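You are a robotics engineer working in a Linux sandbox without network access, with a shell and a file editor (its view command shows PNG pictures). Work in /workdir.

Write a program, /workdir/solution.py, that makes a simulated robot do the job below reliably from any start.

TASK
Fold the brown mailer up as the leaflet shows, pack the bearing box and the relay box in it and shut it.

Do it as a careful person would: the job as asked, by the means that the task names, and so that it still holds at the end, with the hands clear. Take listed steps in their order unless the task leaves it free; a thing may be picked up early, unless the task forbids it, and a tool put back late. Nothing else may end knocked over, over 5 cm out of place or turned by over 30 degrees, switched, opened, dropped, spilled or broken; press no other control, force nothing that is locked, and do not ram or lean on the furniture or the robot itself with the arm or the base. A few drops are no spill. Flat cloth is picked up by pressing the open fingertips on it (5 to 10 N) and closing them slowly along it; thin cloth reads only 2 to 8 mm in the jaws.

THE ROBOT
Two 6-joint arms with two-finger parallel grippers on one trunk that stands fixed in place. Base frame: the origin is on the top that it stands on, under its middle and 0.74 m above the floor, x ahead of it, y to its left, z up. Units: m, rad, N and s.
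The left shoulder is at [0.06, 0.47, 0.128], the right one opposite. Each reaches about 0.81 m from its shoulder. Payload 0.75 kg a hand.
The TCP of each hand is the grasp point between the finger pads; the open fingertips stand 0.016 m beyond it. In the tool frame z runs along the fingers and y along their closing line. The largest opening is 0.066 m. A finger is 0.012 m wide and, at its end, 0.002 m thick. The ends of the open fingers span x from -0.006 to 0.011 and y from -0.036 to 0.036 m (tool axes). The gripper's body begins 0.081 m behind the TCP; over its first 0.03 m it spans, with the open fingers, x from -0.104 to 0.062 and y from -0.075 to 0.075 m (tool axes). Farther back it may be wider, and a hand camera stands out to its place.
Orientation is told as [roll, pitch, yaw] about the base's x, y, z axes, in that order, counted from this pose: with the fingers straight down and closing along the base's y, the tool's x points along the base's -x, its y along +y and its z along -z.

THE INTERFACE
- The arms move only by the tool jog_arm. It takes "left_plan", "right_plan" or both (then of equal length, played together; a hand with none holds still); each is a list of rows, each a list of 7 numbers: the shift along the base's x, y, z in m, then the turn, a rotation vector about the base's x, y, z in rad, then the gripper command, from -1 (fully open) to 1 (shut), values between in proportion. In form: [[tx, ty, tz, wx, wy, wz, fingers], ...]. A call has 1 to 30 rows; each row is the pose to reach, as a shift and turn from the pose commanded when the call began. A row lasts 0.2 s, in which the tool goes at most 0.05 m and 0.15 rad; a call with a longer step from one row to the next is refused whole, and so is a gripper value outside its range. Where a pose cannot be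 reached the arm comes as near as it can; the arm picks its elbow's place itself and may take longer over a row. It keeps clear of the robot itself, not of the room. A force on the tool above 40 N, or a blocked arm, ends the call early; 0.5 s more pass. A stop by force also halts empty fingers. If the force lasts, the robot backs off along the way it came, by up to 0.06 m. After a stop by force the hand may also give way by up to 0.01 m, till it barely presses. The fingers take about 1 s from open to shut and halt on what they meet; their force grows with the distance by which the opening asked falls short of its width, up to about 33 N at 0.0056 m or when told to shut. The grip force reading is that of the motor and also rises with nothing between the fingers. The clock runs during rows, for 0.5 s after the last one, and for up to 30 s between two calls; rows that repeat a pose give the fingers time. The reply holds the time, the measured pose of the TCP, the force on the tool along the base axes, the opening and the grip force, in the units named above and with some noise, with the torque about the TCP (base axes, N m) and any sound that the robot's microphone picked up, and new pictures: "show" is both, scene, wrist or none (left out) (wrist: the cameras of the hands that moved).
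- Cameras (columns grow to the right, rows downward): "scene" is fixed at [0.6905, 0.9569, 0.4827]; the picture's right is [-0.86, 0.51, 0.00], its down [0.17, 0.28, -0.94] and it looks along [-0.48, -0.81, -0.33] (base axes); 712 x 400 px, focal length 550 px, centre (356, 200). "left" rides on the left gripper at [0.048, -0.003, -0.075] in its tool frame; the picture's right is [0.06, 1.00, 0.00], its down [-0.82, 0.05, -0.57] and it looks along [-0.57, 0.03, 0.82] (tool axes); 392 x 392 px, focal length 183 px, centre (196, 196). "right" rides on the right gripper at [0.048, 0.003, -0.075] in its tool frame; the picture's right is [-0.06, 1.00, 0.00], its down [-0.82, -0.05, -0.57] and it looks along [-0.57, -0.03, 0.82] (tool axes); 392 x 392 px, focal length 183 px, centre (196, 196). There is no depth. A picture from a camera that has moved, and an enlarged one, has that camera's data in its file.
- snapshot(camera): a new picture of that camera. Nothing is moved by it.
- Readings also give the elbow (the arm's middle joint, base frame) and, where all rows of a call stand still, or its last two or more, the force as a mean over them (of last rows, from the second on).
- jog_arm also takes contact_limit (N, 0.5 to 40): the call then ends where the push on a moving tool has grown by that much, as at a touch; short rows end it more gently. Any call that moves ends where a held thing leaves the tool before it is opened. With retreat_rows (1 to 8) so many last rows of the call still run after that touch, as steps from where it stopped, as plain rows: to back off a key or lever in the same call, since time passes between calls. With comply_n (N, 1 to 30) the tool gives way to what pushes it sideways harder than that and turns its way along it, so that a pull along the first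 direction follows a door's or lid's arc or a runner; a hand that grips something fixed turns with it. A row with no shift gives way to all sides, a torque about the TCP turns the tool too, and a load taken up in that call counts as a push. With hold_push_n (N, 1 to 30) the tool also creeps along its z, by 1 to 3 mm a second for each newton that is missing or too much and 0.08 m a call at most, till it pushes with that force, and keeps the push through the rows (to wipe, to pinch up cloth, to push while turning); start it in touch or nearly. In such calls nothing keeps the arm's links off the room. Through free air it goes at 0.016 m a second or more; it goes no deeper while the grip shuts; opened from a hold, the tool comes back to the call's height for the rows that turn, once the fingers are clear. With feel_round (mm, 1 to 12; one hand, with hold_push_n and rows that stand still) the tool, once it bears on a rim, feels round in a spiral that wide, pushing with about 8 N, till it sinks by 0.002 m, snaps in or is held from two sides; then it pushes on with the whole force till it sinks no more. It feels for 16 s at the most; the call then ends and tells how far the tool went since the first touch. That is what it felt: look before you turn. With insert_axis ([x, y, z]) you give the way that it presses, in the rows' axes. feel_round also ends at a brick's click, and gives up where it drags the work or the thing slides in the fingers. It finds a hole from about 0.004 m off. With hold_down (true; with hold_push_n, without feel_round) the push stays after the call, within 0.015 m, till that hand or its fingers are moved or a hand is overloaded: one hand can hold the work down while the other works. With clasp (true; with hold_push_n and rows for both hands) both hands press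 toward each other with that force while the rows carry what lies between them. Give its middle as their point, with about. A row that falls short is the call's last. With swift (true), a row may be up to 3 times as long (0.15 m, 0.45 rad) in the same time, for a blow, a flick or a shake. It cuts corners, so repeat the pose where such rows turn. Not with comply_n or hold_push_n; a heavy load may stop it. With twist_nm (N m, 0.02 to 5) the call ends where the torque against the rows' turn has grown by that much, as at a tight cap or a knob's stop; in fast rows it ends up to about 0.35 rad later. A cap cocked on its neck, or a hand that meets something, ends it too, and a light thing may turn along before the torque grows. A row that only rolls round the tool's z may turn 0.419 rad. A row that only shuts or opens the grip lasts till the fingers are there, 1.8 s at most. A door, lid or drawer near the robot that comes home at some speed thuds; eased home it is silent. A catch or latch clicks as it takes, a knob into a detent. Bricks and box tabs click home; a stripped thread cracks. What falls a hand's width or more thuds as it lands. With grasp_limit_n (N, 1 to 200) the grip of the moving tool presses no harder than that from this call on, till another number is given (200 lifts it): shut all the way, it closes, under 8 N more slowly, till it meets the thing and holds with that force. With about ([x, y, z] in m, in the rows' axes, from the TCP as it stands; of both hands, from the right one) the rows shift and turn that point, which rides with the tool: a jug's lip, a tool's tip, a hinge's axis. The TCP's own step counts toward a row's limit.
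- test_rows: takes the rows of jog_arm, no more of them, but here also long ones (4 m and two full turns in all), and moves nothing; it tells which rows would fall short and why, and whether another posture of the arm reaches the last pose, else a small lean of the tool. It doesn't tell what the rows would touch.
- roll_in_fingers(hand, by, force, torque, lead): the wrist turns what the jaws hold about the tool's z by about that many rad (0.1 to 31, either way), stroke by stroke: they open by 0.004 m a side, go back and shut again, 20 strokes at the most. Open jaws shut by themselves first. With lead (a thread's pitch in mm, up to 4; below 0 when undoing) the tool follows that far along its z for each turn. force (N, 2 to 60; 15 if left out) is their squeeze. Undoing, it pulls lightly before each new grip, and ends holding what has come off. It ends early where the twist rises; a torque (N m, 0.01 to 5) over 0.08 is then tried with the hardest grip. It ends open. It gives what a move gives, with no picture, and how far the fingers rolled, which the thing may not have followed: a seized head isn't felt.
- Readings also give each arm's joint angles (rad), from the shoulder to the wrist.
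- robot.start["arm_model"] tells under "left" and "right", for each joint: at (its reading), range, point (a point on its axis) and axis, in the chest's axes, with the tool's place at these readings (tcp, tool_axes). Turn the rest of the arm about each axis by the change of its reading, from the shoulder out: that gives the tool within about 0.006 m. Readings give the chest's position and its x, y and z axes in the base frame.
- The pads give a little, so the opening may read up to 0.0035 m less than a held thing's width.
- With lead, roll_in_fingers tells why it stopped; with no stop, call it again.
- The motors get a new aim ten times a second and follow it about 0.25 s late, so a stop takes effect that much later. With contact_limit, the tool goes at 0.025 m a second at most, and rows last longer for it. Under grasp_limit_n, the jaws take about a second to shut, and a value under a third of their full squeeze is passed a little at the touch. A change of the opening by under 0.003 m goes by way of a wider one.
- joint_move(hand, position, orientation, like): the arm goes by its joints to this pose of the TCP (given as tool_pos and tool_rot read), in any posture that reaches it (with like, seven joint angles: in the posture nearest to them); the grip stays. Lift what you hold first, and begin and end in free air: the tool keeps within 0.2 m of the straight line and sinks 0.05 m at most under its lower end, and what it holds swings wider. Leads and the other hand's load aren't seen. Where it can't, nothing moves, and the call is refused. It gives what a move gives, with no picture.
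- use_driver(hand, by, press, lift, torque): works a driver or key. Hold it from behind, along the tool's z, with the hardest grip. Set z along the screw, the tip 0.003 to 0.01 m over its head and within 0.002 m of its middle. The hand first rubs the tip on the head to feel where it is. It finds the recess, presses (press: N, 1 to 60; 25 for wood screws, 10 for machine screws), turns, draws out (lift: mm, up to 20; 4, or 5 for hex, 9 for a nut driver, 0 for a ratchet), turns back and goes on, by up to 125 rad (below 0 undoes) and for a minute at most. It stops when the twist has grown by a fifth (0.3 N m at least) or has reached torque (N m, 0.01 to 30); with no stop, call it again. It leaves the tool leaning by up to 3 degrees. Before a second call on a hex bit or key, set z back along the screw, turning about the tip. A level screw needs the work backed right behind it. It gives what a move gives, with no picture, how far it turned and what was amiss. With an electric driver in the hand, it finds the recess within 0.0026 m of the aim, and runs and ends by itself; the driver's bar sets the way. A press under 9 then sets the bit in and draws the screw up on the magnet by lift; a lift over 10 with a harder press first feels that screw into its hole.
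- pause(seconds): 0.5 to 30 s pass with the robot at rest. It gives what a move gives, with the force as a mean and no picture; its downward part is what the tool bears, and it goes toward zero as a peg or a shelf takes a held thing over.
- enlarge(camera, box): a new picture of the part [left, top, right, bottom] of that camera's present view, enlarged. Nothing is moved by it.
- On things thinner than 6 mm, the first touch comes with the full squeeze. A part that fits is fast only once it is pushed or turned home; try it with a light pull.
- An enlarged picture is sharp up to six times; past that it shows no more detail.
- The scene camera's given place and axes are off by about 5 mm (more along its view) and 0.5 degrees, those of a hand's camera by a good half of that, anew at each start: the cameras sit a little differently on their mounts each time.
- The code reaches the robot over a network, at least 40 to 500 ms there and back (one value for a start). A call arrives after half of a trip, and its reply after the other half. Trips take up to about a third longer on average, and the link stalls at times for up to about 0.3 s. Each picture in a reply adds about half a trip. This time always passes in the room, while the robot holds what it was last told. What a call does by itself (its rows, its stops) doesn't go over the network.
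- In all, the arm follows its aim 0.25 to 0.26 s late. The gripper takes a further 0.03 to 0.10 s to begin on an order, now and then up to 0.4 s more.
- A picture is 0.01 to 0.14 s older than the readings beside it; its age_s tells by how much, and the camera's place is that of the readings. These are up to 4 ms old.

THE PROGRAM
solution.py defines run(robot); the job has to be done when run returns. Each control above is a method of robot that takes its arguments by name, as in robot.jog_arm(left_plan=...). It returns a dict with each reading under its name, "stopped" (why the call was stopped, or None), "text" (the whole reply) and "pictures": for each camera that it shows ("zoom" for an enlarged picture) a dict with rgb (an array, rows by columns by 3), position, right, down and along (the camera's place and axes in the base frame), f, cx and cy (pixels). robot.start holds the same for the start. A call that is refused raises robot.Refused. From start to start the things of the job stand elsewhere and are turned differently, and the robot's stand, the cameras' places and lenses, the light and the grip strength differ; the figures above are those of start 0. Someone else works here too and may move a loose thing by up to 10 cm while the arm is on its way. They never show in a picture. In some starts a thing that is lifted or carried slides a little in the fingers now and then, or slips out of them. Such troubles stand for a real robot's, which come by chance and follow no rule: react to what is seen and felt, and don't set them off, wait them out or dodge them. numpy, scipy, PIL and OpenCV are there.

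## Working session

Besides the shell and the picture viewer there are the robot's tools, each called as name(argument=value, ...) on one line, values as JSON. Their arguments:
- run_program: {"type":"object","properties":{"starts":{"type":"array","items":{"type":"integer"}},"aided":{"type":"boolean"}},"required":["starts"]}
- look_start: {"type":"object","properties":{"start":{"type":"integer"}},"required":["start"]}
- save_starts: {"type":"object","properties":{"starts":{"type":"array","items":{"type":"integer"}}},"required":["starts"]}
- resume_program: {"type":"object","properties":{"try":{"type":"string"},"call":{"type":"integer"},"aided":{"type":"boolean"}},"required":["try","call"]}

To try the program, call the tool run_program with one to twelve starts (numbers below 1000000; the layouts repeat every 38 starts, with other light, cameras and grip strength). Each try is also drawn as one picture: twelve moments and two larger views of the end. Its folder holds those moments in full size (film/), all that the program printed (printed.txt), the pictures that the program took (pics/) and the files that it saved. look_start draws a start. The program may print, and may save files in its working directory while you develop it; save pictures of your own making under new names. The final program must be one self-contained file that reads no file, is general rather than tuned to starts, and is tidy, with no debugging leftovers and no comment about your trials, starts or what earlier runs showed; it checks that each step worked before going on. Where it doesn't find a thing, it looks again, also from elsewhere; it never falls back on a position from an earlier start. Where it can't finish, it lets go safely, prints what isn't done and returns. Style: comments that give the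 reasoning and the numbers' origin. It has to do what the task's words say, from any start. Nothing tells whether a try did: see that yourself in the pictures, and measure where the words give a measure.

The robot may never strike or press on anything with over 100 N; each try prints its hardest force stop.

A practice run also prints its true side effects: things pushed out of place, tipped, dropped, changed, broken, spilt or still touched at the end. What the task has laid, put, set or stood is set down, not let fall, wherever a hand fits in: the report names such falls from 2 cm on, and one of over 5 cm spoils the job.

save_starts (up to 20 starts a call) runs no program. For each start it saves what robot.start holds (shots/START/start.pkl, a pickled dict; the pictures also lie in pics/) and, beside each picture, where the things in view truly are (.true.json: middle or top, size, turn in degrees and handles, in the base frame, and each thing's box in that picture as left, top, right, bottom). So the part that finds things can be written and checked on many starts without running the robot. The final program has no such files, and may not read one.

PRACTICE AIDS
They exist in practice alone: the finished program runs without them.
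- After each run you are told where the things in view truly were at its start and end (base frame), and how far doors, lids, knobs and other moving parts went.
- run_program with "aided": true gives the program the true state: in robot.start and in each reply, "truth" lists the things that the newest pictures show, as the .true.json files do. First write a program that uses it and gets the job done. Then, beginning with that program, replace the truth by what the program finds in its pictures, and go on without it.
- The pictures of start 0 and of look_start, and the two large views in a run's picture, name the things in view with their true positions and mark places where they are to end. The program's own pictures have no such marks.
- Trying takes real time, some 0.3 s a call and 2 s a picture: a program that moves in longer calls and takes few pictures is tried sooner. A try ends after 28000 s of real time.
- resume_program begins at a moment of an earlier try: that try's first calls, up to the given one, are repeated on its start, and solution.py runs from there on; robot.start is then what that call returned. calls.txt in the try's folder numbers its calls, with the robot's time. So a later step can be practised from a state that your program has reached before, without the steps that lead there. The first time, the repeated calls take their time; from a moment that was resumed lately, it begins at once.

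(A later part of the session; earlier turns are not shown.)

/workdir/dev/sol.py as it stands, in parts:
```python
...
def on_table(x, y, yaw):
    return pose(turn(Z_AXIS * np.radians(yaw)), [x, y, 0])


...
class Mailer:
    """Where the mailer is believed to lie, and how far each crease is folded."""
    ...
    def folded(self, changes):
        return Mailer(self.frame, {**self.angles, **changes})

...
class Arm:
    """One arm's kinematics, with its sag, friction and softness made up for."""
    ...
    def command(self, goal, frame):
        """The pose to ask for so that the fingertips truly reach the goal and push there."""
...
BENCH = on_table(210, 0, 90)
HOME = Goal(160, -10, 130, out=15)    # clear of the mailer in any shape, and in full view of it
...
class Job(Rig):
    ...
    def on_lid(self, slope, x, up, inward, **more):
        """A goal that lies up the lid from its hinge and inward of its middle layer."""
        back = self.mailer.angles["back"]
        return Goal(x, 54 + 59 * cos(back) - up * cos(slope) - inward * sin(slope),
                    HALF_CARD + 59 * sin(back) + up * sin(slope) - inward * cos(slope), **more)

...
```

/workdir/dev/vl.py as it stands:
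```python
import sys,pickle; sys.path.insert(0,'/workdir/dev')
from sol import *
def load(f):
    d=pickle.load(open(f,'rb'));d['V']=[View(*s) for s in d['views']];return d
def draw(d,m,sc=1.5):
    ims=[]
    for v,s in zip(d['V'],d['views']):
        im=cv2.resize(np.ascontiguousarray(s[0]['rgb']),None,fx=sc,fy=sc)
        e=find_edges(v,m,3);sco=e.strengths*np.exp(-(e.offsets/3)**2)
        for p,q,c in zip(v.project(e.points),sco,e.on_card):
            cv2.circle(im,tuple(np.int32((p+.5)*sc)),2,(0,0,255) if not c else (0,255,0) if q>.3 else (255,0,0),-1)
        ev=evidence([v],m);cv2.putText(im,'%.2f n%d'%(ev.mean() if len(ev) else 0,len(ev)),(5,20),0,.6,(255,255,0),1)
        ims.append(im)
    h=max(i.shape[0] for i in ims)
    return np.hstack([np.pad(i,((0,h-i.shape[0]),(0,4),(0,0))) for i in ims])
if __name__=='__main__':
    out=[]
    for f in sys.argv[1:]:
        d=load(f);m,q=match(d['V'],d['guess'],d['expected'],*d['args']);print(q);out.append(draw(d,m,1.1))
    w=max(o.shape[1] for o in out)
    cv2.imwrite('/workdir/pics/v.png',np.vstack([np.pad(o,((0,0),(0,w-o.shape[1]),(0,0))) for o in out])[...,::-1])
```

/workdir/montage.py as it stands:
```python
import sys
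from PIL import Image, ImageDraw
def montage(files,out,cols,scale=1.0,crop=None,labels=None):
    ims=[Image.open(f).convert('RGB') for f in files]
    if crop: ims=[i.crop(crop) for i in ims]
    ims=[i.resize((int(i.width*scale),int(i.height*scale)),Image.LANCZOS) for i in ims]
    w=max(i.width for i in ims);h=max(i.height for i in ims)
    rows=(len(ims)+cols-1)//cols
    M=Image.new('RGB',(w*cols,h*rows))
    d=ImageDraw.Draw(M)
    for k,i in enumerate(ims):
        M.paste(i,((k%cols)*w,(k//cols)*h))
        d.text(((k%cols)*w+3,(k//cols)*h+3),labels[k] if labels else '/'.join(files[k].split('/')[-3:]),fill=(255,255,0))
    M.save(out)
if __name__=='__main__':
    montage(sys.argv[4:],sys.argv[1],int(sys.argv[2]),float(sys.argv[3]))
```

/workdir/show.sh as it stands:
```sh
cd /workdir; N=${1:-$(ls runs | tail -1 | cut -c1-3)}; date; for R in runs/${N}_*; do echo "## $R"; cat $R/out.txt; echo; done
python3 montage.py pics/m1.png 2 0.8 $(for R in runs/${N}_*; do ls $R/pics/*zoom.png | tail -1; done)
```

run_program(starts=[9,18,14,3], aided=true)

```text
start 9: the program ran to its end; ended at 732 s after 390 calls; force stops 0; side effects: spares mailer left dust is still touched; spares mailer right roll is still touched; picture: runs/066_start9/film.png
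truly, at the start (base frame, m): brown mailer middle [0.178, -0.018, 0.002], turned 53.0 degrees; bearing box middle [0.105, -0.254, 0.008], turned 98.0 degrees; brown mailer inside top [0.175, -0.016, 0.003], turned 53.0 degrees; relay box middle [-0.006, 0.265, 0.009], turned -6.0 degrees; brown mailer right front ear middle [0.312, 0.024, 0.002], turned to -0.0 degrees (shut 90.0, open 0.0); brown mailer right inner wall middle [0.291, 0.133, 0.002], turned to 0.0 degrees (shut 90.0, open 0.0); brown mailer right wall top middle [0.271, 0.107, 0.002], turned to 0.0 degrees (shut 90.0, open 0.0); brown mailer right outer wall middle [0.252, 0.081, 0.002], turned to -0.0 degrees (shut 90.0, open 0.0); brown mailer front wall middle [0.245, -0.068, 0.002], turned to 0.0 degrees (shut 90.0, open 0.0); brown mailer left front ear middle [0.176, -0.158, 0.002], turned to -0.0 degrees (shut 90.0, open 0.0); brown mailer right back ear middle [0.18, 0.122, 0.002], turned to 0.0 degrees (shut 90.0, open 0.0); brown mailer left outer wall middle [0.105, -0.117, 0.002], turned to -0.0 degrees (shut 90.0, open 0.0); brown mailer back wall middle [0.111, 0.032, 0.002], turned to -0.0 degrees (shut 90.0, open 0.0); brown mailer right lid wing middle [0.107, 0.164, 0.002], turned to 0.0 degrees (shut 90.0, open 0.0); brown mailer left inner wall middle [0.066, -0.169, 0.002], turned to 0.0 degrees (shut 90.0, open 0.0); brown mailer left back ear middle [0.044, -0.06, 0.002], turned to 0.0 degrees (shut 90.0, open 0.0)
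truly, at the end (base frame, m): brown mailer middle [0.21, 0.008, 0.005], turned 89.0 degrees; bearing box middle [0.206, -0.024, 0.016], turned 90.0 degrees; brown mailer inside top [0.206, 0.008, 0.007], turned 89.0 degrees; relay box middle [0.207, 0.037, 0.014], turned -1.0 degrees; brown mailer right wall top middle [0.211, 0.101, 0.061], turned to 86.9 degrees (shut 90.0, open 0.0); brown mailer left lid wing middle [0.161, -0.065, 0.122], turned to 99.7 degrees (shut 90.0, open 0.0); brown mailer right outer wall middle [0.211, 0.103, 0.031], turned to 89.5 degrees (shut 90.0, open 0.0); brown mailer right inner wall middle [0.211, 0.096, 0.032], turned to 92.4 degrees (shut 90.0, open 0.0); brown mailer right back ear middle [0.177, 0.1, 0.032], turned to 89.4 degrees (shut 90.0, open 0.0); brown mailer right lid wing middle [0.142, 0.117, 0.112], turned to -0.7 degrees (shut 90.0, open 0.0); brown mailer left wall top middle [0.208, -0.079, 0.068], turned to 79.8 degrees (shut 90.0, open 0.0); brown mailer lid middle [0.141, 0.014, 0.115], turned to -2.7 degrees (shut 90.0, open 0.0); brown mailer left back ear middle [0.175, -0.08, 0.039], turned to 89.4 degrees (shut 90.0, open 0.0); brown mailer tuck flap middle [0.129, 0.017, 0.193], turned to -0.0 degrees (shut 90.0, open 0.0); brown mailer left inner wall middle [0.208, -0.077, 0.04], turned to 99.4 degrees (shut 90.0, open 0.0); brown mailer left outer wall middle [0.208, -0.084, 0.038], turned to 89.6 degrees (shut 90.0, open 0.0)
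truly, parts that move: brown mailer right front ear turns from 90 (shut) to 0 (open) degrees: -0 at the start, -52.2 to 158.2 on the way, 89.5 at the end; brown mailer right inner wall turns from 90 (shut) to 0 (open) degrees: 0 at the start, 0 to 107.8 on the way, 92.4 at the end; brown mailer right wall top turns from 90 (shut) to 0 (open) degrees: 0 at the start, 0 to 93.9 on the way, 86.9 at the end; brown mailer right outer wall turns from 90 (shut) to 0 (open) degrees: -0 at the start, -0.2 to 90.6 on the way, 89.5 at the end; brown mailer front wall turns from 90 (shut) to 0 (open) degrees: 0 at the start, 0 to 154.6 on the way, 91.1 at the end; brown mailer left front ear turns from 90 (shut) to 0 (open) degrees: -0 at the start, -52.2 to 158.9 on the way, 89.5 at the end; brown mailer right back ear turns from 90 (shut) to 0 (open) degrees: 0 at the start, -0.1 to 172 on the way, 89.4 at the end; brown mailer left outer wall turns from 90 (shut) to 0 (open) degrees: -0 at the start, -0.2 to 91.1 on the way, 89.6 at the end

start 18: the program ran to its end; ended at 934 s after 476 calls; force stops 0; side effects: none; picture: runs/066_start18/film.png
truly, at the start (base frame, m): brown mailer middle [0.132, 0.017, 0.002], turned 103.0 degrees; bearing box middle [0.0, -0.206, 0.008], turned -62.0 degrees; brown mailer inside top [0.128, 0.016, 0.003], turned 103.0 degrees; relay box middle [0.006, 0.328, 0.009], turned -145.0 degrees; brown mailer right front ear middle [0.186, 0.146, 0.002], turned to -0.0 degrees (shut 90.0, open 0.0); brown mailer left inner wall middle [0.174, -0.166, 0.002], turned to 0.0 degrees (shut 90.0, open 0.0)
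truly, at the end (base frame, m): brown mailer right wall top middle [0.208, 0.102, 0.06], turned to 93.1 degrees (shut 90.0, open 0.0); brown mailer right outer wall middle [0.209, 0.105, 0.031], turned to 89.5 degrees (shut 90.0, open 0.0); brown mailer right lid wing middle [0.204, 0.093, 0.037], turned to 94.8 degrees (shut 90.0, open 0.0); brown mailer right inner wall middle [0.206, 0.098, 0.031], turned to 86.2 degrees (shut 90.0, open 0.0); brown mailer left wall top middle [0.145, -0.067, 0.061], turned to 83.0 degrees (shut 90.0, open 0.0); brown mailer left outer wall middle [0.143, -0.07, 0.031], turned to 89.6 degrees (shut 90.0, open 0.0); brown mailer left inner wall middle [0.146, -0.064, 0.032], turned to 96.3 degrees (shut 90.0, open 0.0); brown mailer lid middle [0.176, 0.017, 0.058], turned to 91.3 degrees (shut 90.0, open 0.0); brown mailer back wall middle [0.126, 0.036, 0.031], turned to 91.2 degrees (shut 90.0, open 0.0); brown mailer front wall middle [0.227, -0.002, 0.031], turned to 89.2 degrees (shut 90.0, open 0.0)
truly, parts that move: brown mailer right front ear turns from 90 (shut) to 0 (open) degrees: -0 at the start, -65.2 to 158.2 on the way, 89.5 at the end; brown mailer left inner wall turns from 90 (shut) to 0 (open) degrees: 0 at the start, 0 to 110.8 on the way, 96.3 at the end; brown mailer left outer wall turns from 90 (shut) to 0 (open) degrees: -0 at the start, -0.2 to 90.7 on the way, 89.6 at the end; brown mailer right wall top turns from 90 (shut) to 0 (open) degrees: 0 at the start, 0 to 98 on the way, 93.1 at the end; brown mailer right outer wall turns from 90 (shut) to 0 (open) degrees: -0 at the start, -0.2 to 90.6 on the way, 89.5 at the end; brown mailer right inner wall turns from 90 (shut) to 0 (open) degrees: 0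 at the start, 0 to 110.6 on the way, 86.2 at the end; brown mailer left front ear turns from 90 (shut) to 0 (open) degrees: -0 at the start, -65.2 to 158.6 on the way, 89.5 at the end; brown mailer left back ear turns from 90 (shut) to 0 (open) degrees: 0 at the start, 0 to 172 on the way, 89.4 at the end

start 14: the program ran to its end; ended at 592 s after 305 calls; force stops 1, the hardest at 40 N; side effects: spares mailer left back ear is still touched; picture: runs/066_start14/film.png
truly, at the start (base frame, m): brown mailer middle [0.123, 0.017, 0.002], turned -96.0 degrees; bearing box middle [0.25, 0.202, 0.008], turned 54.0 degrees; brown mailer inside top [0.127, 0.017, 0.003], turned -96.0 degrees; relay box middle [0.191, -0.227, 0.009], turned 94.0 degrees; leaflet middle [0.493, -0.061, 0.133], turned -100.0 degrees; brown mailer right lid wing middle [0.278, -0.102, 0.002], turned to 0.0 degrees (shut 90.0, open 0.0); brown mailer tuck flap middle [0.366, -0.007, 0.002], turned to -0.0 degrees (shut 90.0, open 0.0); brown mailer lid middle [0.288, 0.001, 0.002], turned to -0.0 degrees (shut 90.0, open 0.0); brown mailer left lid wing middle [0.299, 0.104, 0.002], turned to 0.0 degrees (shut 90.0, open 0.0); brown mailer right back ear middle [0.194, -0.104, 0.002], turned to 0.0 degrees (shut 90.0, open 0.0); brown mailer left back ear middle [0.216, 0.122, 0.002], turned to 0.0 degrees (shut 90.0, open 0.0); brown mailer back wall middle [0.207, 0.009, 0.002], turned to -0.0 degrees (shut 90.0, open 0.0); brown mailer left wall top middle [0.139, 0.172, 0.002], turned to 0.0 degrees (shut 90.0, open 0.0); brown mailer left inner wall middle [0.142, 0.204, 0.002], turned to 0.0 degrees (shut 90.0, open 0.0); brown mailer left outer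 wall middle [0.135, 0.14, 0.002], turned to -0.0 degrees (shut 90.0, open 0.0); brown mailer right outer wall middle [0.111, -0.105, 0.002], turned to -0.0 degrees (shut 90.0, open 0.0)
truly, at the end (base frame, m): brown mailer middle [0.194, 0.006, 0.002], turned 94.0 degrees; bearing box middle [0.25, 0.304, 0.008], turned 54.0 degrees; brown mailer inside top [0.19, 0.006, 0.003], turned 94.0 degrees; relay box middle [0.195, -0.287, 0.009], turned 94.0 degrees; brown mailer left back ear middle [0.169, -0.087, 0.03], turned to 86.9 degrees (shut 90.0, open 0.0); brown mailer left front ear middle [0.23, -0.08, 0.029], turned to 94.1 degrees (shut 90.0, open 0.0); brown mailer left outer wall middle [0.202, -0.117, 0.002], turned to 0.9 degrees (shut 90.0, open 0.0); brown mailer left wall top middle [0.204, -0.15, 0.002], turned to 0.4 degrees (shut 90.0, open 0.0); brown mailer left lid wing middle [0.13, -0.102, 0.111], turned to 0.7 degrees (shut 90.0, open 0.0); brown mailer right inner wall middle [0.187, 0.11, 0.071], turned to 42.9 degrees (shut 90.0, open 0.0); brown mailer back wall middle [0.139, 0.002, 0.032], turned to 88.4 degrees (shut 90.0, open 0.0); brown mailer left inner wall middle [0.206, -0.18, 0.012], turned to 17.6 degrees (shut 90.0, open 0.0); brown mailer right wall top middle [0.186, 0.135, 0.052], turned to 51.8 degrees (shut 90.0, open 0.0); brown mailer front wall middle [0.247, 0.009, 0.031], turned to 91.1 degrees (shut 90.0, open 0.0); brown mailer lid middle [0.123, 0.001, 0.111], turned to -15.8 degrees (shut 90.0, open 0.0); brown mailer right lid wing middle [0.115, 0.104, 0.112], turned to -1.4 degrees (shut 90.0, open 0.0)
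truly, parts that move: brown mailer right lid wing turns from 90 (shut) to 0 (open) degrees: 0 at the start, -1.5 to 0.7 on the way, -1.4 at the end; brown mailer tuck flap turns from 90 (shut) to 0 (open) degrees: -0 at the start, -0 to 0.4 on the way, 0.3 at the end; brown mailer lid turns from 90 (shut) to 0 (open) degrees: -0 at the start, -36.4 to 0.3 on the way, -15.8 at the end; brown mailer left lid wing turns from 90 (shut) to 0 (open) degrees: 0 at the start, 0 to 0.9 on the way, 0.7 at the end; brown mailer right back ear turns from 90 (shut) to 0 (open) degrees: 0 at the start, 0 to 172 on the way, 89.3 at the end; brown mailer left back ear turns from 90 (shut) to 0 (open) degrees: 0 at the start, 0 to 172 on the way, 86.9 at the end; brown mailer back wall turns from 90 (shut) to 0 (open) degrees: -0 at the start, -0.1 to 92.6 on the way, 88.4 at the end; brown mailer left wall top turns from 90 (shut) to 0 (open) degrees: 0 at the start, 0 to 5.9 on the way, 0.4 at the end

start 3: the program ran to its end; ended at 666 s after 299 calls; force stops 5, the hardest at 56 N; side effects: spares mailer flap is still touched; spares mailer right inner is still touched; picture: runs/066_start3/film.png
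truly, at the start (base frame, m): brown mailer middle [0.159, 0.022, 0.002], turned 65.0 degrees; bearing box middle [0.108, -0.353, 0.008], turned 156.0 degrees; brown mailer inside top [0.156, 0.024, 0.003], turned 65.0 degrees; relay box middle [0.088, 0.279, 0.009], turned -35.0 degrees; brown mailer right front ear middle [0.282, 0.091, 0.002], turned to -0.0 degrees (shut 90.0, open 0.0); brown mailer right wall top middle [0.225, 0.164, 0.002], turned to 0.0 degrees (shut 90.0, open 0.0); brown mailer right inner wall middle [0.239, 0.193, 0.002], turned to 0.0 degrees (shut 90.0, open 0.0); brown mailer right outer wall middle [0.211, 0.134, 0.002], turned to -0.0 degrees (shut 90.0, open 0.0); brown mailer front wall middle [0.235, -0.013, 0.002], turned to 0.0 degrees (shut 90.0, open 0.0); brown mailer right back ear middle [0.133, 0.16, 0.002], turned to 0.0 degrees (shut 90.0, open 0.0); brown mailer left front ear middle [0.186, -0.115, 0.002], turned to -0.0 degrees (shut 90.0, open 0.0); brown mailer back wall middle [0.084, 0.058, 0.002], turned to -0.0 degrees (shut 90.0, open 0.0); brown mailer right lid wing middle [0.053, 0.186, 0.002], turned to 0.0 degrees (shut 90.0, open 0.0); brown mailer left outer wall middle [0.107, -0.089, 0.002], turned to -0.0 degrees (shut 90.0, open 0.0); brown mailer left wall top middle [0.094, -0.119, 0.002], turned to 0.0 degrees (shut 90.0, open 0.0); brown mailer left inner wall middle [0.08, -0.148, 0.002], turned to 0.0 degrees (shut 90.0, open 0.0)
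truly, at the end (base frame, m): brown mailer middle [0.211, 0.027, 0.008], turned 97.0 degrees; bearing box middle [0.108, -0.353, 0.008], turned 156.0 degrees; brown mailer inside top [0.207, 0.026, 0.01], turned 97.0 degrees; relay box middle [0.088, 0.279, 0.009], turned -35.0 degrees; brown mailer right front ear middle [0.23, 0.12, 0.03], turned to 93.1 degrees (shut 90.0, open 0.0); brown mailer right back ear middle [0.149, 0.11, 0.038], turned to 95.9 degrees (shut 90.0, open 0.0); brown mailer right outer wall middle [0.197, 0.147, 0.01], turned to 21.4 degrees (shut 90.0, open 0.0); brown mailer right wall top middle [0.193, 0.178, 0.02], turned to 4.4 degrees (shut 90.0, open 0.0); brown mailer right inner wall middle [0.19, 0.204, 0.04], turned to 17.6 degrees (shut 90.0, open 0.0); brown mailer front wall middle [0.264, 0.035, 0.037], turned to 90.7 degrees (shut 90.0, open 0.0); brown mailer back wall middle [0.139, 0.02, 0.032], turned to 53.6 degrees (shut 90.0, open 0.0); brown mailer right lid wing middle [0.068, 0.12, 0.081], turned to 0.9 degrees (shut 90.0, open 0.0); brown mailer lid middle [0.08, 0.018, 0.088], turned to -15.7 degrees (shut 90.0, open 0.0); brown mailer left inner wall middle [0.23, -0.143, 0.068], turned to 14.4 degrees (shut 90.0, open 0.0); brown mailer left front ear middle [0.25, -0.056, 0.042], turned to 92.1 degrees (shut 90.0, open 0.0); brown mailer left back ear middle [0.169, -0.069, 0.051], turned to 82.1 degrees (shut 90.0, open 0.0)
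truly, parts that move: brown mailer right front ear turns from 90 (shut) to 0 (open) degrees: -0 at the start, -53.6 to 157.2 on the way, 93.1 at the end; brown mailer right wall top turns from 90 (shut) to 0 (open) degrees: 0 at the start, -0.5 to 18.7 on the way, 4.4 at the end; brown mailer right inner wall turns from 90 (shut) to 0 (open) degrees: 0 at the start, 0 to 42.5 on the way, 17.6 at the end; brown mailer right outer wall turns from 90 (shut) to 0 (open) degrees: -0 at the start, -1.4 to 91.1 on the way, 21.4 at the end; brown mailer front wall turns from 90 (shut) to 0 (open) degrees: 0 at the start, 0 to 155 on the way, 90.7 at the end; brown mailer right back ear turns from 90 (shut) to 0 (open) degrees: 0 at the start, 0 to 172 on the way, 95.9 at the end; brown mailer left front ear turns from 90 (shut) to 0 (open) degrees: -0 at the start, -53.6 to 158.7 on the way, 92.1 at the end; brown mailer back wall turns from 90 (shut) to 0 (open) degrees: -0 at the start, -0 to 92.6 on the way, 53.6 at the end
```

```bash
cd /workdir && sh show.sh | cut -c1-260 | head -50
```

```text
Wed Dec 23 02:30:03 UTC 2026
## runs/066_start14
cal [-0.6  2.2] 0.7 [ 12   3  -4 -62  14  24] [ 0.5 -2.7  1.4] [ 12   2   1 -26 -12  11] [-1.8  1.8 -8.2]
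ok0@24 ok1@111 ok2@155 ok3@204 ok4@253 ok5@273 ok6@280   !! 296 left_side:1341/roll_side:1322 ['stopped in row 3 (left hand): the force on the tool passed its limit at 40 N (the readings are from after the ']
FAILED 7 roll the left side wall 304 Failed('the tabs of a side wall are not in their slots')

## runs/066_start18
cal [-7.3 -0.1] -0.1 [  5  -3  12 -29  27 -24] [-0.1 -0.1 -3.7] [  6 -10  13 -10  13  19] [ 1.5 -3.1 -1.6]
ok0@24 ok1@59 ok2@114 ok3@163 ok4@212 ok5@232 ok6@239 ok7@268 ok8@299 ok9@304 ok10@352   !! 369 fold_wing:1393/pinch_wing:1420 ["right hand out of reach, approached as far as the arm can: row 14 (row 14: the arm can't take that pose from t"]
  !! 370 fold_wing:1393/pinch_wing:1421 ["right hand out of reach, approached as far as the arm can: row 1 (row 1: the arm can't take that pose from thi"]
  !! 371 fold_wing:1393/pinch_wing:1423 ["right hand out of reach, approached as far as the arm can: row 1 (row 1: the arm can't take that pose from thi"]
  !! 372 look:786/stand_back:779 ["right hand out of reach, approached as far as the arm can: row 1 (row 1: the arm can't take that pose from thi"]
  !! 375 fold_wing:1393/pinch_wing:1419 ["right hand out of reach, approached as far as the arm can: row 1 (row 1: the arm can't take that pose from thi"]
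  !! 376 fold_wing:1393/pinch_wing:1420 ["right hand out of reach, approached as far as the arm can: row 17 (row 17: the arm can't take that pose from t"]
  !! 377 fold_wing:1393/pinch_wing:1421 ["right hand out of reach, approached as far as the arm can: row 1 (row 1: the arm can't take that pose from thi"]
  !! 378 fold_wing:1393/pinch_wing:1423 ["right hand out of reach, approached as far as the arm can: row 1 (row 1: the arm can't take that pose from thi"]
  !! 379 look:786/stand_back:779 ["right hand out of reach, approached as far as the arm can: row 1 (row 1: the arm can't take that pose from thi"]
  !! 382 fold_wing:1393/pinch_wing:1419 ["right hand out of reach, approached as far as the arm can: row 1 (row 1: the arm can't take that pose from thi"]
  !! 383 fold_wing:1393/pinch_wing:1420 ["right hand out of reach, approached as far as the arm can: row 15 (row 15: the arm can't take that pose from t"]
  !! 384 fold_wing:1393/pinch_wing:1421 ["right hand out of reach, approached as far as the arm can: row 1 (row 1: the arm can't take that pose from thi"]
  !! 385 fold_wing:1393/pinch_wing:1423 ["right hand out of reach, approached as far as the arm can: row 1 (row 1: the arm can't take that pose from thi"]
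  !! 386 look:786/stand_back:779 ["right hand out of reach, approached as far as the arm can: row 1 (row 1: the arm can't take that pose from thi"]
  !! 389 fold_wing:1393/pinch_wing:1419 ["right hand out of reach, approached as far as the arm can: row 1 (row 1: the arm can't take that pose from thi"]
ok11@424 ok12@433 ok13@444 ok14@455 ok15@473 DONE t=934

## runs/066_start3
cal [ 3.2 -0.3] -0.1 [ -7 -11   8  27 -16 -18] [ 2.6 -0.9 -4.4] [ -5  -8   4  20 -22 -41] [-1.9  0.1 -3.2]
ok0@24   !! 44 square_blank:1081/drag:1091 ['stopped in row 8 (left hand): the force on the tool passed its limit at 40 N (the readings are from after the ']
ok1@68 ok2@99 ok3@148 ok4@217 ok5@237 ok6@250   !! 265 left_side:1341/roll_side:1320 ['stopped in row 15 (left hand): the force on the tool passed its limit at 40 N (the readings are from after the']
  !! 266 left_side:1341/roll_side:1322 ['stopped in row 6 (left hand): the force on the tool passed its limit at 40 N (the readings are from after the ']
  !! 267 left_side:1341/roll_side:1323 ['stopped in row 10 (left hand): the force on the tool passed its limit at 40 N (the readings are from after the']
  !! 269 left_side:1341/roll_side:1326 ['stopped in row 5 (left hand): the force on the tool passed its limit at 56 N (the readings are from after the ']
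ok7@275 FAILED 8 roll the right side wall 298 Failed('the mailer was not found in the expected shape')

## runs/066_start9
cal [ 2.2 -2.5] -0.4 [ 33   3  -7 -40 -38 -81] [ 2.2  1.1 -8. ] [  1   6  -4 -44  23 -42] [ 1.9  3.2 -4.5]
ok0@24 ok1@66 ok2@108 ok3@157 ok4@206 ok5@226 ok6@233 ok7@262 ok8@294 ok9@299 ok10@346   !! 363 fold_wing:1393/pinch_wing:1420 ["right hand out of reach, approached as far as the arm can: row 13 (row 13: the arm can't take that pose from t"]
  !! 364 fold_wing:1393/pinch_wing:1421 ["right hand out of reach, approached as far as the arm can: row 1 (row 1: the arm can't take that pose from thi"]
  !! 365 fold_wing:1393/pinch_wing:1423 ["right hand out of reach, approached as far as the arm can: row 1 (row 1: the arm can't take that pose from thi"]
  !! 370 fold_wing:1393/pinch_wing:1420 ["right hand out of reach, approached as far as the arm can: row 12 (row 12: the arm can't take that pose from t"]
  !! 371 fold_wing:1393/pinch_wing:1421 ["right hand out of reach, approached as far as the arm can: row 1 (row 1: the arm can't take that pose from thi"]
  !! 372 fold_wing:1393/pinch_wing:1423 ["right hand out of reach, approached as far as the arm can: row 1 (row 1: the arm can't take that pose from thi"]
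  !! 377 fold_wing:1393/pinch_wing:1420 ["right hand out of reach, approached as far as the arm can: row 13 (row 13: the arm can't take that pose from t"]
  !! 378 fold_wing:1393/pinch_wing:1421 ["right hand out of reach, approached as far as the arm can: row 1 (row 1: the arm can't take that pose from thi"]
  !! 379 fold_wing:1393/pinch_wing:1423 ["right hand out of reach, approached as far as the arm can: row 1 (row 1: the arm can't take that pose from thi"]
  !! 380 look:786/stand_back:779 ["right hand out of reach, approached as far as the arm can: row 1 (row 1: the arm can't take that pose from thi"]
  !! 383 fold_wing:1393/pinch_wing:1419 ["right hand out of reach, approached as far as the arm can: row 1 (row 1: the arm can't take that pose from thi"]
  !! 384 fold_wing:1393/pinch_wing:1420 ["right hand out of reach, approached as far as the arm can: row 16 (row 16: the arm can't take that pose from t"]
  !! 385 fold_wing:1393/pinch_wing:1421 ["right hand out of reach, approached as far as the arm can: row 1 (row 1: the arm can't take that pose from thi"]
  !! 386 fold_wing:1393/pinch_wing:1423 ["right hand out of reach, approached as far as the arm can: row 1 (row 1: the arm can't take that pose from thi"]
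```

```bash
cd /workdir && cat > dev/k1.py <<'E'
import sys; sys.path.insert(0,'/workdir/dev')
import pickle
from sol import *
np.set_printoptions(precision=2,suppress=True)
st=pickle.load(open('/workdir/shots/3/start.pkl','rb'))
class J(Job):
    def __init__(s): pass
j=J()
for X,yaw in ((185,90),(210,90),(219,95)):
  for back in (19,0,-15):
    j.mailer=Mailer(on_table(X,0,yaw)).folded(dict(back=85,lid=-14));a=Arm(st,'right');a.BACKMOST=-9;o=[]
    a.command(HOME,BENCH)
    for x,out in((135,22),(110,35),(85,45),(62,55),(48,60)):
        a.command(j.on_lid(109,x,66,-5,out=out,back=back,gap=42,finger=-1),j.mailer.frame);o.append(a.aimed_joints[[1,3,4,5]])
    print(X,yaw,back,*o)
E
python3 dev/k1.py; f() { sed 's/  */ /g; s/\[ /[/g' | cut -c1-170; }; echo; sed -n '/== 7/,$p' runs/066_start14/log.txt | grep -v stand_back | f; echo; sed -n '/== 1/,/== 2/p' runs/066_start3/log.txt | f
```

```text
185 90 19 [-0.26 -0.43  0.83  0.2 ] [-0.29 -0.55  0.53  0.29] [-0.26 -0.83  0.28  0.54] [-0.2  -2.21  0.15  1.9 ] [-0.15 -2.83  0.25  2.5 ]
185 90 0 [-0.24  0.12  0.82 -0.3 ] [-0.27  0.28  0.53 -0.45] [-0.24  0.63  0.3  -0.79] [-0.18  1.78  0.21 -1.94] [-0.12  2.31  0.29 -2.46]
185 90 -15 [-0.17  0.48  0.93 -0.61] [-0.2   0.73  0.7  -0.82] [-0.17  1.08  0.53 -1.14] [-0.12  1.66  0.46 -1.69] [-0.07  1.99  0.48 -2.  ]
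210 90 19 [-0.26 -0.39  0.79  0.09] [-0.29 -0.45  0.48  0.12] [-0.25 -0.62  0.22  0.27] [-0.19  0.34 -0.1  -0.71] [-0.13 -0.06 -0.24 -0.33]
210 90 0 [-0.22  0.16  0.83 -0.41] [-0.25  0.37  0.56 -0.61] [-0.21  0.77  0.36 -0.99] [-0.15  1.67  0.29 -1.88] [-0.1   2.11  0.35 -2.32]
210 90 -15 [-0.14  0.49  0.97 -0.68] [-0.16  0.75  0.75 -0.9 ] [-0.14  1.08  0.59 -1.2 ] [-0.09  1.59  0.52 -1.67] [-0.04  1.88  0.54 -1.94]
219 95 19 [-0.28 -0.29  0.73 -0.17] [-0.3  -0.17  0.43 -0.3 ] [-0.26  0.21  0.18 -0.69] [-0.19  2.12  0.17 -2.62] [-0.13  2.41  0.31 -2.92]
219 95 0 [-0.2   0.24  0.87 -0.64] [-0.22  0.52  0.63 -0.9 ] [-0.19  0.92  0.49 -1.27] [-0.13  1.53  0.45 -1.87] [-0.08  1.83  0.49 -2.16]
219 95 -15 [-0.1   0.51  1.04 -0.84] [-0.12  0.77  0.85 -1.06] [-0.1   1.07  0.73 -1.31] [-0.05  1.47  0.67 -1.67] [-0.01  1.69  0.67 -1.88]

== 7 roll the left side wall
281 left_side:1339/raise_side:1290 +[225 -6 36] e[0 -1 0] F[-7 -4 -1] w40 | 
282 left_side:1339/raise_side:1291 +[226 -4 5] e[1 1 -1] F[-1 -1 5] w40 | 
283 left_side:1339/raise_side:1292 +[76 -5 104] e[15 0 3] F[10 5 -1] w40 | outer+=87 inner+=30 top+=8 dM(-0 -2 -0) t0
284 left_side:1339/raise_side:1292 +[64 -5 101] e[3 0 1] F[11 5 0] w40 | wing+=-2 outer+=90 inner+=35 top+=10
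285 left_side:1339/raise_side:1294 +[169 -4 120] e[1 1 -2] F[-10 -5 -2] w40 | outer+=48 inner+=18 top+=1
look 288 q0.48 0s M(191 11 94) outer+=60 inner+=17 err(1.3 2.2 0.1) bear-:95/87 outer+:60/48
289 left_side:1340/ease_back:1308 -[96 26 35] e[0 -1 -1] F[-9 -7 7] w2 | bear-=86 back=89
look 292 q0.44 0s M(191 11 94) back=89 err(1.2 2.1 0.2) bear-:94/86 outer+:60/48
293 left_side:1341/roll_side:1317 +[176 10 77] e[1 0 -1] F[1 1 4] w32 | 
294 left_side:1341/roll_side:1318 +[95 9 72] e[0 -1 0] F[11 4 2] w32 | outer+=90 top+=3
295 left_side:1341/roll_side:1320 +[80 5 66] e[2 -5 12] F[27 5 24] w30 | bear-=89 inner+=30 top+=68 fear+=95 dM(-4 -2 -2) t0
296 left_side:1341/roll_side:1322 +[78 5 67] e[6 -5 45] F[-7 -4 5] w33 | inner+=27 top+=66 fear+=93 dM(-2 -1 0) t0 !!
297 left_side:1341/roll_side:1323 +[77 9 32] e[-7 -1 11] F[-12 -3 3] w18 | bear+=89 bear-=87 outer+=89 inner+=74 top+=90 fear+=89 dM(3 2 1) t0
298 left_side:1341/roll_side:1325 +[84 9 32] e[-6 -1 11] F[2 2 0] w17 | inner+=76
299 left_side:1341/roll_side:1326 +[83 9 22] e[-7 -1 10] F[-6 -1 20] w20 | top+=88
300 left_side:1341/roll_side:1327 +[81 9 27] e[-1 0 5] F[5 2 -1] w24 | inner+=73
301 left_side:1341/roll_side:1328 +[87 3 90] e[-1 0 5] F[-1 0 -6] w26 | outer+=52 inner+=43 top+=52 dM(1 1 1) t1
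look 304 q0.38 0s M(192 9 94) outer+=52 top+=82 inner+=40 err(0.8 0.9 -0.0) bear-:94/87 top+:82/52

== 1 bring it between the arms
25 find:931/sight:920 -[200 -169 132] e[1 -1 2] F[-1 -1 -5] w66 | 
item 26 beari m6.3 [105.3 -351.4] 136 err [-5.9 2. ] -20 [0.108, -0.353, 0.008] 
27 find:935/sight:920 -[352 -104 60] e[0 1 -1] F[-1 -1 5] w66 | 
item 28 beari m0.4 [111. -356.3] -23 err [-0.2 -3. ] 1 [0.108, -0.353, 0.008] 
29 fetch_blank:1061/clear_way:978 -[208 -151 126] e[0 -1 1] F[-1 0 -4] w66 | 
30 clear_way:979/stand_back:779 -[138 -130 131] e[-2 -1 1] F[7 1 0] w66 | 
31 find:931/sight:920 +[217 27 132] e[0 0 2] F[3 3 -6] w66 | 
item 32 relay m1.1 [89.5 279.3] -37 err [-1.7 0.7] -2 [0.088, 0.279, 0.009] 
33 find:935/sight:920 +[198 173 61] e[0 1 -1] F[0 -1 6] w66 | 
item 34 relay m0.6 [91.5 279.5] 145 err [0.3 0.9] 0 [0.088, 0.279, 0.009] 
35 fetch_blank:1061/clear_way:978 +[210 45 124] e[1 0 -1] F[5 7 -1] w66 | 
36 clear_way:979/stand_back:779 +[150 5 130] e[0 -2 0] F[4 8 -1] w66 | 
37 look:786/stand_back:779 +[149 5 130] e[-1 -2 0] F[-1 -3 1] w66 -[140 -129 128] e[0 0 -2] F[-10 -1 0] w66 | 
look 40 q0.58 0s M(162 22 65) err(-0.2 0.7 -0.1) 
41 drag:1085/press:752 +[132 38 12] e[0 2 0] F[0 -2 4] w0 -[113 -19 13] e[1 1 1] F[-1 0 4] w0 | 
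42 drag:1085/press:753 +[133 37 4] e[1 1 0] F[2 3 14] w0 -[114 -21 3] e[2 -1 -1] F[-4 1 15] w0 | 
43 drag:1085/press:755 +[133 37 4] e[0 0 0] F[-7 -6 8] w0 -[114 -21 3] e[0 0 0] F[-12 3 8] w0 | 
44 square_blank:1081/drag:1091 +[113 30 5] e[8 -6 1] F[-2 -2 -1] w0 -[108 -67 3] e[16 51 0] F[-2 -3 1] w0 | dM(-5 -24 9) t0 !!
45 drag:1092/lift:760 +[113 28 39] e[0 -1 3] F[-1 -2 -9] w0 -[105 -62 38] e[-3 5 5] F[-1 -1 -8] w0 | dM(-1 2 0) t0
46 look:786/stand_back:779 +[158 -11 134] e[-2 -1 4] F[-1 0 -8] w66 -[155 -5 136] e[-5 5 6] F[-3 -1 -7] w66 | 
look 49 q0.57 0s M(180 7 74) err(-0.1 0.5 -0.3) 
look 49 q0.57 1s M(180 7 74) err(-0.1 0.6 -0.3) 
50 drag:1085/press:752 +[132 25 15] e[0 1 3] F[-2 -1 6] w0 -[115 -8 16] e[-1 4 4] F[-1 0 5] w0 | 
51 drag:1085/press:753 +[133 24 4] e[1 0 0] F[-2 -2 13] w0 -[118 -11 3] e[2 1 -1] F[-2 0 10] w0 | 
52 drag:1085/press:755 +[133 24 4] e[0 0 0] F[-8 -7 10] w0 -[119 -11 3] e[0 0 0] F[-12 -2 6] w0 | 
53 square_blank:1081/drag:1091 +[124 28 4] e[2 -1 0] F[8 1 12] w0 -[106 -70 3] e[0 5 0] F[9 9 11] w0 | dM(2 -23 12) t0
54 drag:1092/lift:760 +[125 27 34] e[1 -1 0] F[-1 0 -9] w0 -[104 -70 33] e[-2 0 0] F[0 -1 -8] w0 | 
55 look:786/stand_back:779 +[159 -10 131] e[-1 0 1] F[-1 0 -8] w66 -[158 -9 131] e[-2 1 1] F[-2 0 -8] w66 | 
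look 58 q0.59 0s M(203 1 86) err(-0.7 0.5 0.1) 
59 drag:1085/press:752 +[128 12 13] e[0 0 1] F[-2 -1 6] w0 -[124 4 12] e[0 0 0] F[-1 0 5] w0 | 
60 drag:1085/press:753 +[129 12 4] e[1 0 0] F[1 0 13] w0 -[125 5 3] e[1 1 -1] F[-2 0 14] w0 | 
61 drag:1085/press:755 +[129 12 4] e[0 0 0] F[-11 -6 8] w0 -[125 5 3] e[0 0 0] F[-3 -2 19] w0 | 
62 square_blank:1081/drag:1091 +[129 12 4] e[3 -1 0] F[11 2 16] w0 -[124 -4 3] e[0 8 0] F[11 12 17] w0 | dM(0 -5 2) t0
63 drag:1092/lift:760 +[129 11 33] e[0 -1 -1] F[-1 0 -8] w0 -[123 -5 32] e[-1 0 -1] F[0 -1 -7] w0 | 
64 look:786/stand_back:779 +[159 -10 130] e[-1 0 0] F[-2 0 -7] w66 -[159 -10 130] e[-1 0 0] F[-4 0 -6] w66 | 
look 67 q0.57 0s M(208 1 88) err(-0.2 0.4 0.2) 
68 wait:671 | 
== 2 fold the front wall
```

```bash
cd /workdir && f() { sed 's/  */ /g; s/\[ /[/g' | cut -c1-170; }; grep -E '^(look|==)' runs/066_start3/log.txt | sed -n '/== 2/,/== 5/p' | f;  sed -n '/== 5/,/== 8/p' runs/066_start3/log.txt | grep -v stand_back | f
```

```text
== 2 fold the front wall
look 79 q0.55 0s M(209 2 88) front=14 err(-0.9 0.6 0.2) 
look 98 q0.58 1s M(208 -1 88) front=93 fear+=-29 fear-=-29 err(-0.8 0.4 -0.1) 
== 3 fold the left ears
look 106 q0.56 0s M(208 -2 88) err(-1.5 0.3 -0.2) 
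look 117 q0.54 0s M(208 -2 88) inner+=15 err(-1.1 0.8 -0.4) 
look 128 q0.54 0s M(208 -2 88) bear+=20 err(-1.0 0.9 -0.4) 
look 136 q0.55 0s M(209 -2 88) bear+=97 err(-0.6 0.3 -0.3) 
look 145 q0.55 0s M(209 -3 87) fear+=96 err(-0.2 0.0 0.3) 
== 4 fold the right ears
look 155 q0.59 0s M(209 -3 87) err(-1.5 -0.1 -0.7) 
look 166 q0.62 0s M(210 -1 88) inner-=0 err(-1.4 -0.4 -0.5) 
look 176 q0.60 0s M(210 -0 88) inner-=0 err(-1.8 -0.7 -0.3) 
look 186 q0.58 0s M(210 1 88) inner-=15 err(-1.1 -0.5 -0.2) 
look 197 q0.60 0s M(210 0 88) bear-=18 err(-1.3 -0.8 -0.2) 
look 205 q0.58 0s M(210 0 88) bear-=95 err(-1.2 -0.6 -0.3) 
look 214 q0.58 0s M(208 1 88) fear-=92 err(-0.8 -0.2 -0.4) 
== 5 raise the back wall
== 5 raise the back wall
look 221 q0.57 0s M(208 1 88) err(-0.6 0.2 -0.3) 
222 raise_back:1237 +[45 -51 90] e[0 -1 4] F[10 5 0] w30 | 
223 raise_back:1238 +[44 -53 35] e[-1 -1 0] F[6 4 2] w2 | 
224 raise_back:1240 +[51 -171 39] e[0 -2 2] F[9 11 0] w2 -[157 -76 130] e[-1 -1 0] F[7 7 -3] w66 | dM(5 -121 1) t1
look 226 q0.62 0s M(328 1 89) err(-1.8 1.4 0.2) 
227 raise_back:1246 -[89 111 68] e[-1 -1 2] F[10 0 -1] w30 | dM(0 0 -0) t1
228 raise_back:1247 -[91 89 26] e[1 -1 -1] F[0 0 6] w2 | bear-=89 dM(-1 -0 1) t1
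229 raise_back:1254 +[51 -20 35] e[8 -96 0] F[-5 -15 1] w2 -[93 95 45] e[0 -60 7] F[10 9 1] w2 | front=93 back=28 dM(3 30 4) t2
230 raise_back:1254 +[51 64 35] e[8 -12 0] F[-1 -12 3] w2 -[92 154 46] e[-1 -1 8] F[12 8 15] w2 | back=59 bear-=87 dM(6 82 1) t0
231 raise_back:1256 +[47 -52 35] e[2 1 0] F[-1 -3 -1] w2 -[94 14 33] e[4 -13 -4] F[13 6 16] w2 | back=93 dM(2 1 -0) t0
232 raise_back:1257 +[47 -54 35] e[0 -3 0] F[-7 -5 -1] w2 -[93 14 33] e[-1 0 0] F[12 9 20] w2 | 
233 raise_back:1258 +[66 -53 82] e[-1 -1 -3] F[-1 -1 -9] w36 | dM(1 -2 -1) t0
look 236 q0.57 0s M(217 8 94) back=93 lid=0 err(-0.5 1.2 -0.2) bear-:95/87
237 wait:671 | 
== 6 lean the lid back
238 lean_lid_back:1270 +[49 30 150] e[-1 1 2] F[11 5 -1] w0 | 
239 lean_lid_back:1271 +[50 92 132] e[0 -6 -1] F[-12 -7 0] w0 | bear-=74 lid=-11 dM(12 25 15) t1
240 lean_lid_back:1272 +[150 -12 147] e[0 -2 -3] F[-10 -7 1] w30 | lid=-1 dM(0 0 0) t1
look 243 q0.50 0s M(193 15 109) lid=-1 err(-3.2 0.2 0.1) bear-:94/74
look 243 q0.51 1s M(193 13 109) lid=-1 err(-4.3 1.0 -0.1) bear-:94/74
244 lean_lid_back:1270 +[51 29 149] e[1 0 1] F[10 1 -1] w0 | outer-=2 dM(1 -1 0) t1
245 lean_lid_back:1271 +[48 101 128] e[-2 -7 1] F[-2 -2 6] w0 | lid=-42 dM(1 3 1) t1
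246 lean_lid_back:1272 +[149 -11 148] e[-1 -1 -2] F[-10 -2 2] w30 | bear-=72 lid=-19 dM(0 0 0) t1
look 249 q0.54 0s M(192 17 110) lid=-20 err(-2.5 -1.3 0.1) bear-:94/72
250 wait:671 | dM(-0 -1 0) t2
== 7 roll the left side wall
251 left_side:1339/raise_side:1290 +[225 -6 36] e[0 -1 -1] F[-10 1 -2] w40 | dM(1 -0 0) t2
252 left_side:1339/raise_side:1291 +[225 -5 7] e[0 0 -1] F[-2 -1 7] w40 | dM(0 0 0) t2
253 left_side:1339/raise_side:1292 +[75 -4 103] e[13 1 3] F[12 2 -2] w40 | top+=7 inner+=28 outer+=90 dM(-1 -2 -1) t2
254 left_side:1339/raise_side:1292 +[63 -4 102] e[1 1 1] F[11 2 -1] w40 | top+=12 inner+=37 dM(-0 -1 0) t2
255 left_side:1339/raise_side:1294 +[168 -5 120] e[0 0 -1] F[-11 -1 -1] w40 | top+=1 inner+=19 outer+=49 dM(0 0 0) t2
look 258 q0.45 0s M(195 18 109) outer+=51 inner+=21 err(-1.8 -0.6 0.9) bear-:94/73
259 left_side:1340/ease_back:1308 -[97 30 34] e[0 -1 0] F[-5 -8 9] w2 | back=89 dM(0 0 -0) t2
look 262 q0.44 0s M(195 18 109) back=89 err(-1.9 -0.4 0.8) bear-:94/73
263 left_side:1341/roll_side:1317 +[176 10 79] e[1 0 1] F[-6 -1 1] w32 | dM(0 0 -0) t2
264 left_side:1341/roll_side:1318 +[98 10 70] e[3 0 -2] F[15 0 4] w32 | outer+=91 dM(0 0 -0) t2
265 left_side:1341/roll_side:1320 +[88 7 62] e[10 -3 8] F[-4 -1 6] w31 | fear+=112 top+=8 bear+=112 bear-=76 dM(-11 -3 -1) t0 !!
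266 left_side:1341/roll_side:1322 +[81 6 62] e[9 -4 40] F[-5 -2 5] w35 | top+=13 bear-=78 dM(-9 -1 -0) t0 !!
267 left_side:1341/roll_side:1323 +[81 5 60] e[-3 -5 39] F[5 0 2] w24 | top+=12 dM(-5 -2 -0) t0 !!
268 left_side:1341/roll_side:1325 +[82 7 41] e[-8 -3 20] F[19 0 20] w0 | fear+=108 top+=14 inner+=8 bear+=109
269 left_side:1341/roll_side:1326 +[81 7 40] e[-9 -3 28] F[4 0 0] w0 | fear+=103 top+=8 inner+=14 bear+=104 dM(-3 -1 -1) t0 !!
270 left_side:1341/roll_side:1327 +[83 0 40] e[2 -7 0] F[2 -4 -2] w25 | fear+=109 top+=19 inner+=11 bear+=110 bear-=83 dM(-9 -5 -2) t0
271 left_side:1341/roll_side:1328 +[84 2 90] e[-4 -1 5] F[-1 1 -8] w26 | fear+=94 top+=8 inner+=18 outer+=83 bear+=97 dM(5 -2 -2) t1
look 274 q0.41 0s M(215 -2 102) outer+=85 top+=94 inner+=93 err(6.1 0.9 -0.0) fear+:90/94 top+:94/6 inner+:93/16 bear+:90/97 bear-:94/82
look 274 q0.42 1s M(215 -2 102) outer+=85 top+=94 inner+=93 err(5.6 1.4 0.0) fear+:90/94 top+:94/6 inner+:93/16 bear+:90/97 bear-:94/82
275 wait:671 | dM(1 -1 0) t1
== 8 roll the right side wall
```

```bash
cd /workdir && python3 dev/vl.py runs/066_start3/look_262.pkl runs/066_start3/look_274.pkl;  f() { sed 's/  */ /g; s/\[ /[/g' | cut -c1-170; }; sed -n '/^15[6-9]\|^16[0-2]\|^17[89]\|^18[0-2]/p' runs/066_start3/log.txt | f; for s in 3 9 14 18; do grep -E 'fold_front:[0-9]* |fold_front.*wait|fold_front.*pinch_up.*front=' runs/066_start$s/log.txt | f; done
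```

```text
0.444537486346278
0.4159033302814203
156 fold_ears:1177 -[168 0 88] e[1 0 -2] F[1 1 0] w66 | 
157 pinch_up:1103/press:752 -[155 0 12] e[0 0 0] F[-1 -1 5] w66 | 
158 pinch_up:1103/press:753 -[156 1 4] e[1 1 0] F[-4 -2 15] w66 | 
159 pinch_up:1103/press:755 -[157 1 4] e[1 0 0] F[-14 -8 11] w64 | 
160 fold_ears:1178/pinch_up:1106 -[160 1 3] e[4 1 -1] F[12 4 25] w58 | 
161 fold_ears:1178/pinch_up:1108 -[154 0 0] e[-2 0 -4] F[13 4 13] w45 | dM(2 0 -0) t0
162 fold_ears:1178/pinch_up:1111 -[157 -1 3] e[1 -1 -1] F[-3 -1 13] w64 | 
178 pinch_up:1103/press:753 -[157 1 4] e[1 1 0] F[0 -1 16] w66 | 
179 pinch_up:1103/press:755 -[158 1 4] e[1 0 0] F[-13 -7 10] w65 | 
180 fold_ears:1178/pinch_up:1106 -[158 2 3] e[1 2 -1] F[8 3 18] w52 | 
181 fold_ears:1178/pinch_up:1108 -[158 2 4] e[1 2 0] F[18 7 20] w52 | inner-=41
182 fold_ears:1178/pinch_up:1111 -[155 0 4] e[-1 0 0] F[-6 0 13] w64 | inner-=16
73 fold_front:1120/pinch_up:1108 +[46 -55 5] e[1 -4 0] F[1 -1 26] w56 | front=42
74 fold_front:1120/pinch_up:1111 +[46 -56 5] e[1 -4 -1] F[7 -1 15] w64 | front=15
90 fold_front:1131 +[31 -21 24] e[-1 -1 1] F[5 1 26] w2 | fear+=-22 front=147 fear-=-22 dM(-4 -2 -2) t0
91 fold_front:1131 +[31 -21 24] e[-1 -1 0] F[3 1 25] w2 | fear+=-26 fear-=-26
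92 fold_front:1134 +[29 -21 23] e[-2 0 -1] F[21 4 32] w2 | fear+=-29 front=149 fear-=-29 dM(-2 -0 -0) t0
93 fold_front:1135/wait:671 | fear+=-54 front=155 fear-=-54
94 fold_front:1136 +[33 -54 85] e[1 0 -6] F[-2 -1 -7] w30 | fear+=-29 front=92 fear-=-29 dM(3 0 -0) t0
141 fold_front_ear:1221/wait:671 | dM(-1 -0 -0) t1
210 fold_front_ear:1221/wait:671 | dM(0 0 -0) t1
71 fold_front:1120/pinch_up:1108 +[45 -47 0] e[0 3 -4] F[1 0 26] w44 | front=9
82 fold_front:1120/pinch_up:1108 +[45 -52 4] e[0 -1 0] F[2 1 28] w55 | front=51
83 fold_front:1120/pinch_up:1111 +[45 -53 4] e[0 -1 0] F[5 1 18] w64 | front=19
99 fold_front:1131 +[31 -22 23] e[-1 -2 -1] F[5 1 26] w2 | fear+=-22 front=147 fear-=-22 dM(-2 -2 -2) t0
100 fold_front:1131 +[31 -22 22] e[-1 -2 -1] F[5 1 26] w2 | fear+=-25 fear-=-25
101 fold_front:1134 +[26 -23 21] e[-4 0 -1] F[16 6 35] w2 | fear+=-28 front=149 fear-=-28 dM(-4 -1 -1) t0
102 fold_front:1135/wait:671 | fear+=-52 front=155 fear-=-52 dM(-2 -0 -0) t0
103 fold_front:1136 +[31 -54 87] e[-1 0 -4] F[-1 0 -7] w30 | fear+=-28 front=92 fear-=-28 dM(8 -1 -0) t0
150 fold_front_ear:1221/wait:671 | dM(0 -1 -0) t1
199 fold_front_ear:1221/wait:671 | dM(1 0 -0) t1
116 fold_front:1120/pinch_up:1108 +[45 -54 5] e[0 -3 0] F[-1 -3 25] w57 | front=44
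117 fold_front:1120/pinch_up:1111 +[45 -55 4] e[0 -4 0] F[5 -1 16] w64 | front=16
146 fold_front:1131 +[31 -21 23] e[-1 -1 0] F[2 2 25] w2 | fear-=-22 fear+=-22 front=147 dM(-3 0 -2) t0
147 fold_front:1131 +[31 -21 23] e[-1 -1 -1] F[2 2 24] w2 | fear-=-25 fear+=-25
148 fold_front:1134 +[28 -21 22] e[-3 0 -1] F[17 3 31] w2 | fear-=-28 fear+=-28 front=149 dM(-3 0 0) t0
149 fold_front:1135/wait:671 | fear-=-50 fear+=-50 front=154
150 fold_front:1136 +[32 -54 87] e[0 0 -5] F[-2 -2 -7] w30 | fear-=-26 fear+=-26 front=92 dM(4 -2 0) t0
197 fold_front_ear:1221/wait:671 | dM(-1 -1 -1) t1
246 fold_front_ear:1221/wait:671 | front=87 dM(2 -1 1) t0
75 fold_front:1120/pinch_up:1108 +[44 -53 4] e[-1 -4 1] F[0 -2 26] w56 | front=42
76 fold_front:1120/pinch_up:1111 +[44 -54 3] e[-1 -4 0] F[2 -1 15] w64 | front=15
105 fold_front:1131 +[30 -19 24] e[-2 1 0] F[4 4 25] w2 | fear+=-22 fear-=-22 front=147 dM(-1 2 -1) t0
106 fold_front:1131 +[30 -19 23] e[-2 2 0] F[4 3 24] w2 | fear+=-26 fear-=-26
107 fold_front:1134 +[27 -18 22] e[-3 0 -1] F[20 1 31] w2 | fear+=-30 fear-=-30 front=150 dM(-2 -1 -0) t0
108 fold_front:1135/wait:671 | fear+=-65 fear-=-65 front=158 dM(-2 0 -0) t0
109 fold_front:1136 +[32 -55 86] e[0 -1 -5] F[-2 -2 -6] w30 | fear+=-36 fear-=-36 front=93 dM(5 -3 -1) t0
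156 fold_front_ear:1221/wait:671 | front=90 dM(-1 -1 -0) t1
205 fold_front_ear:1221/wait:671 | dM(0 0 -0) t1
```

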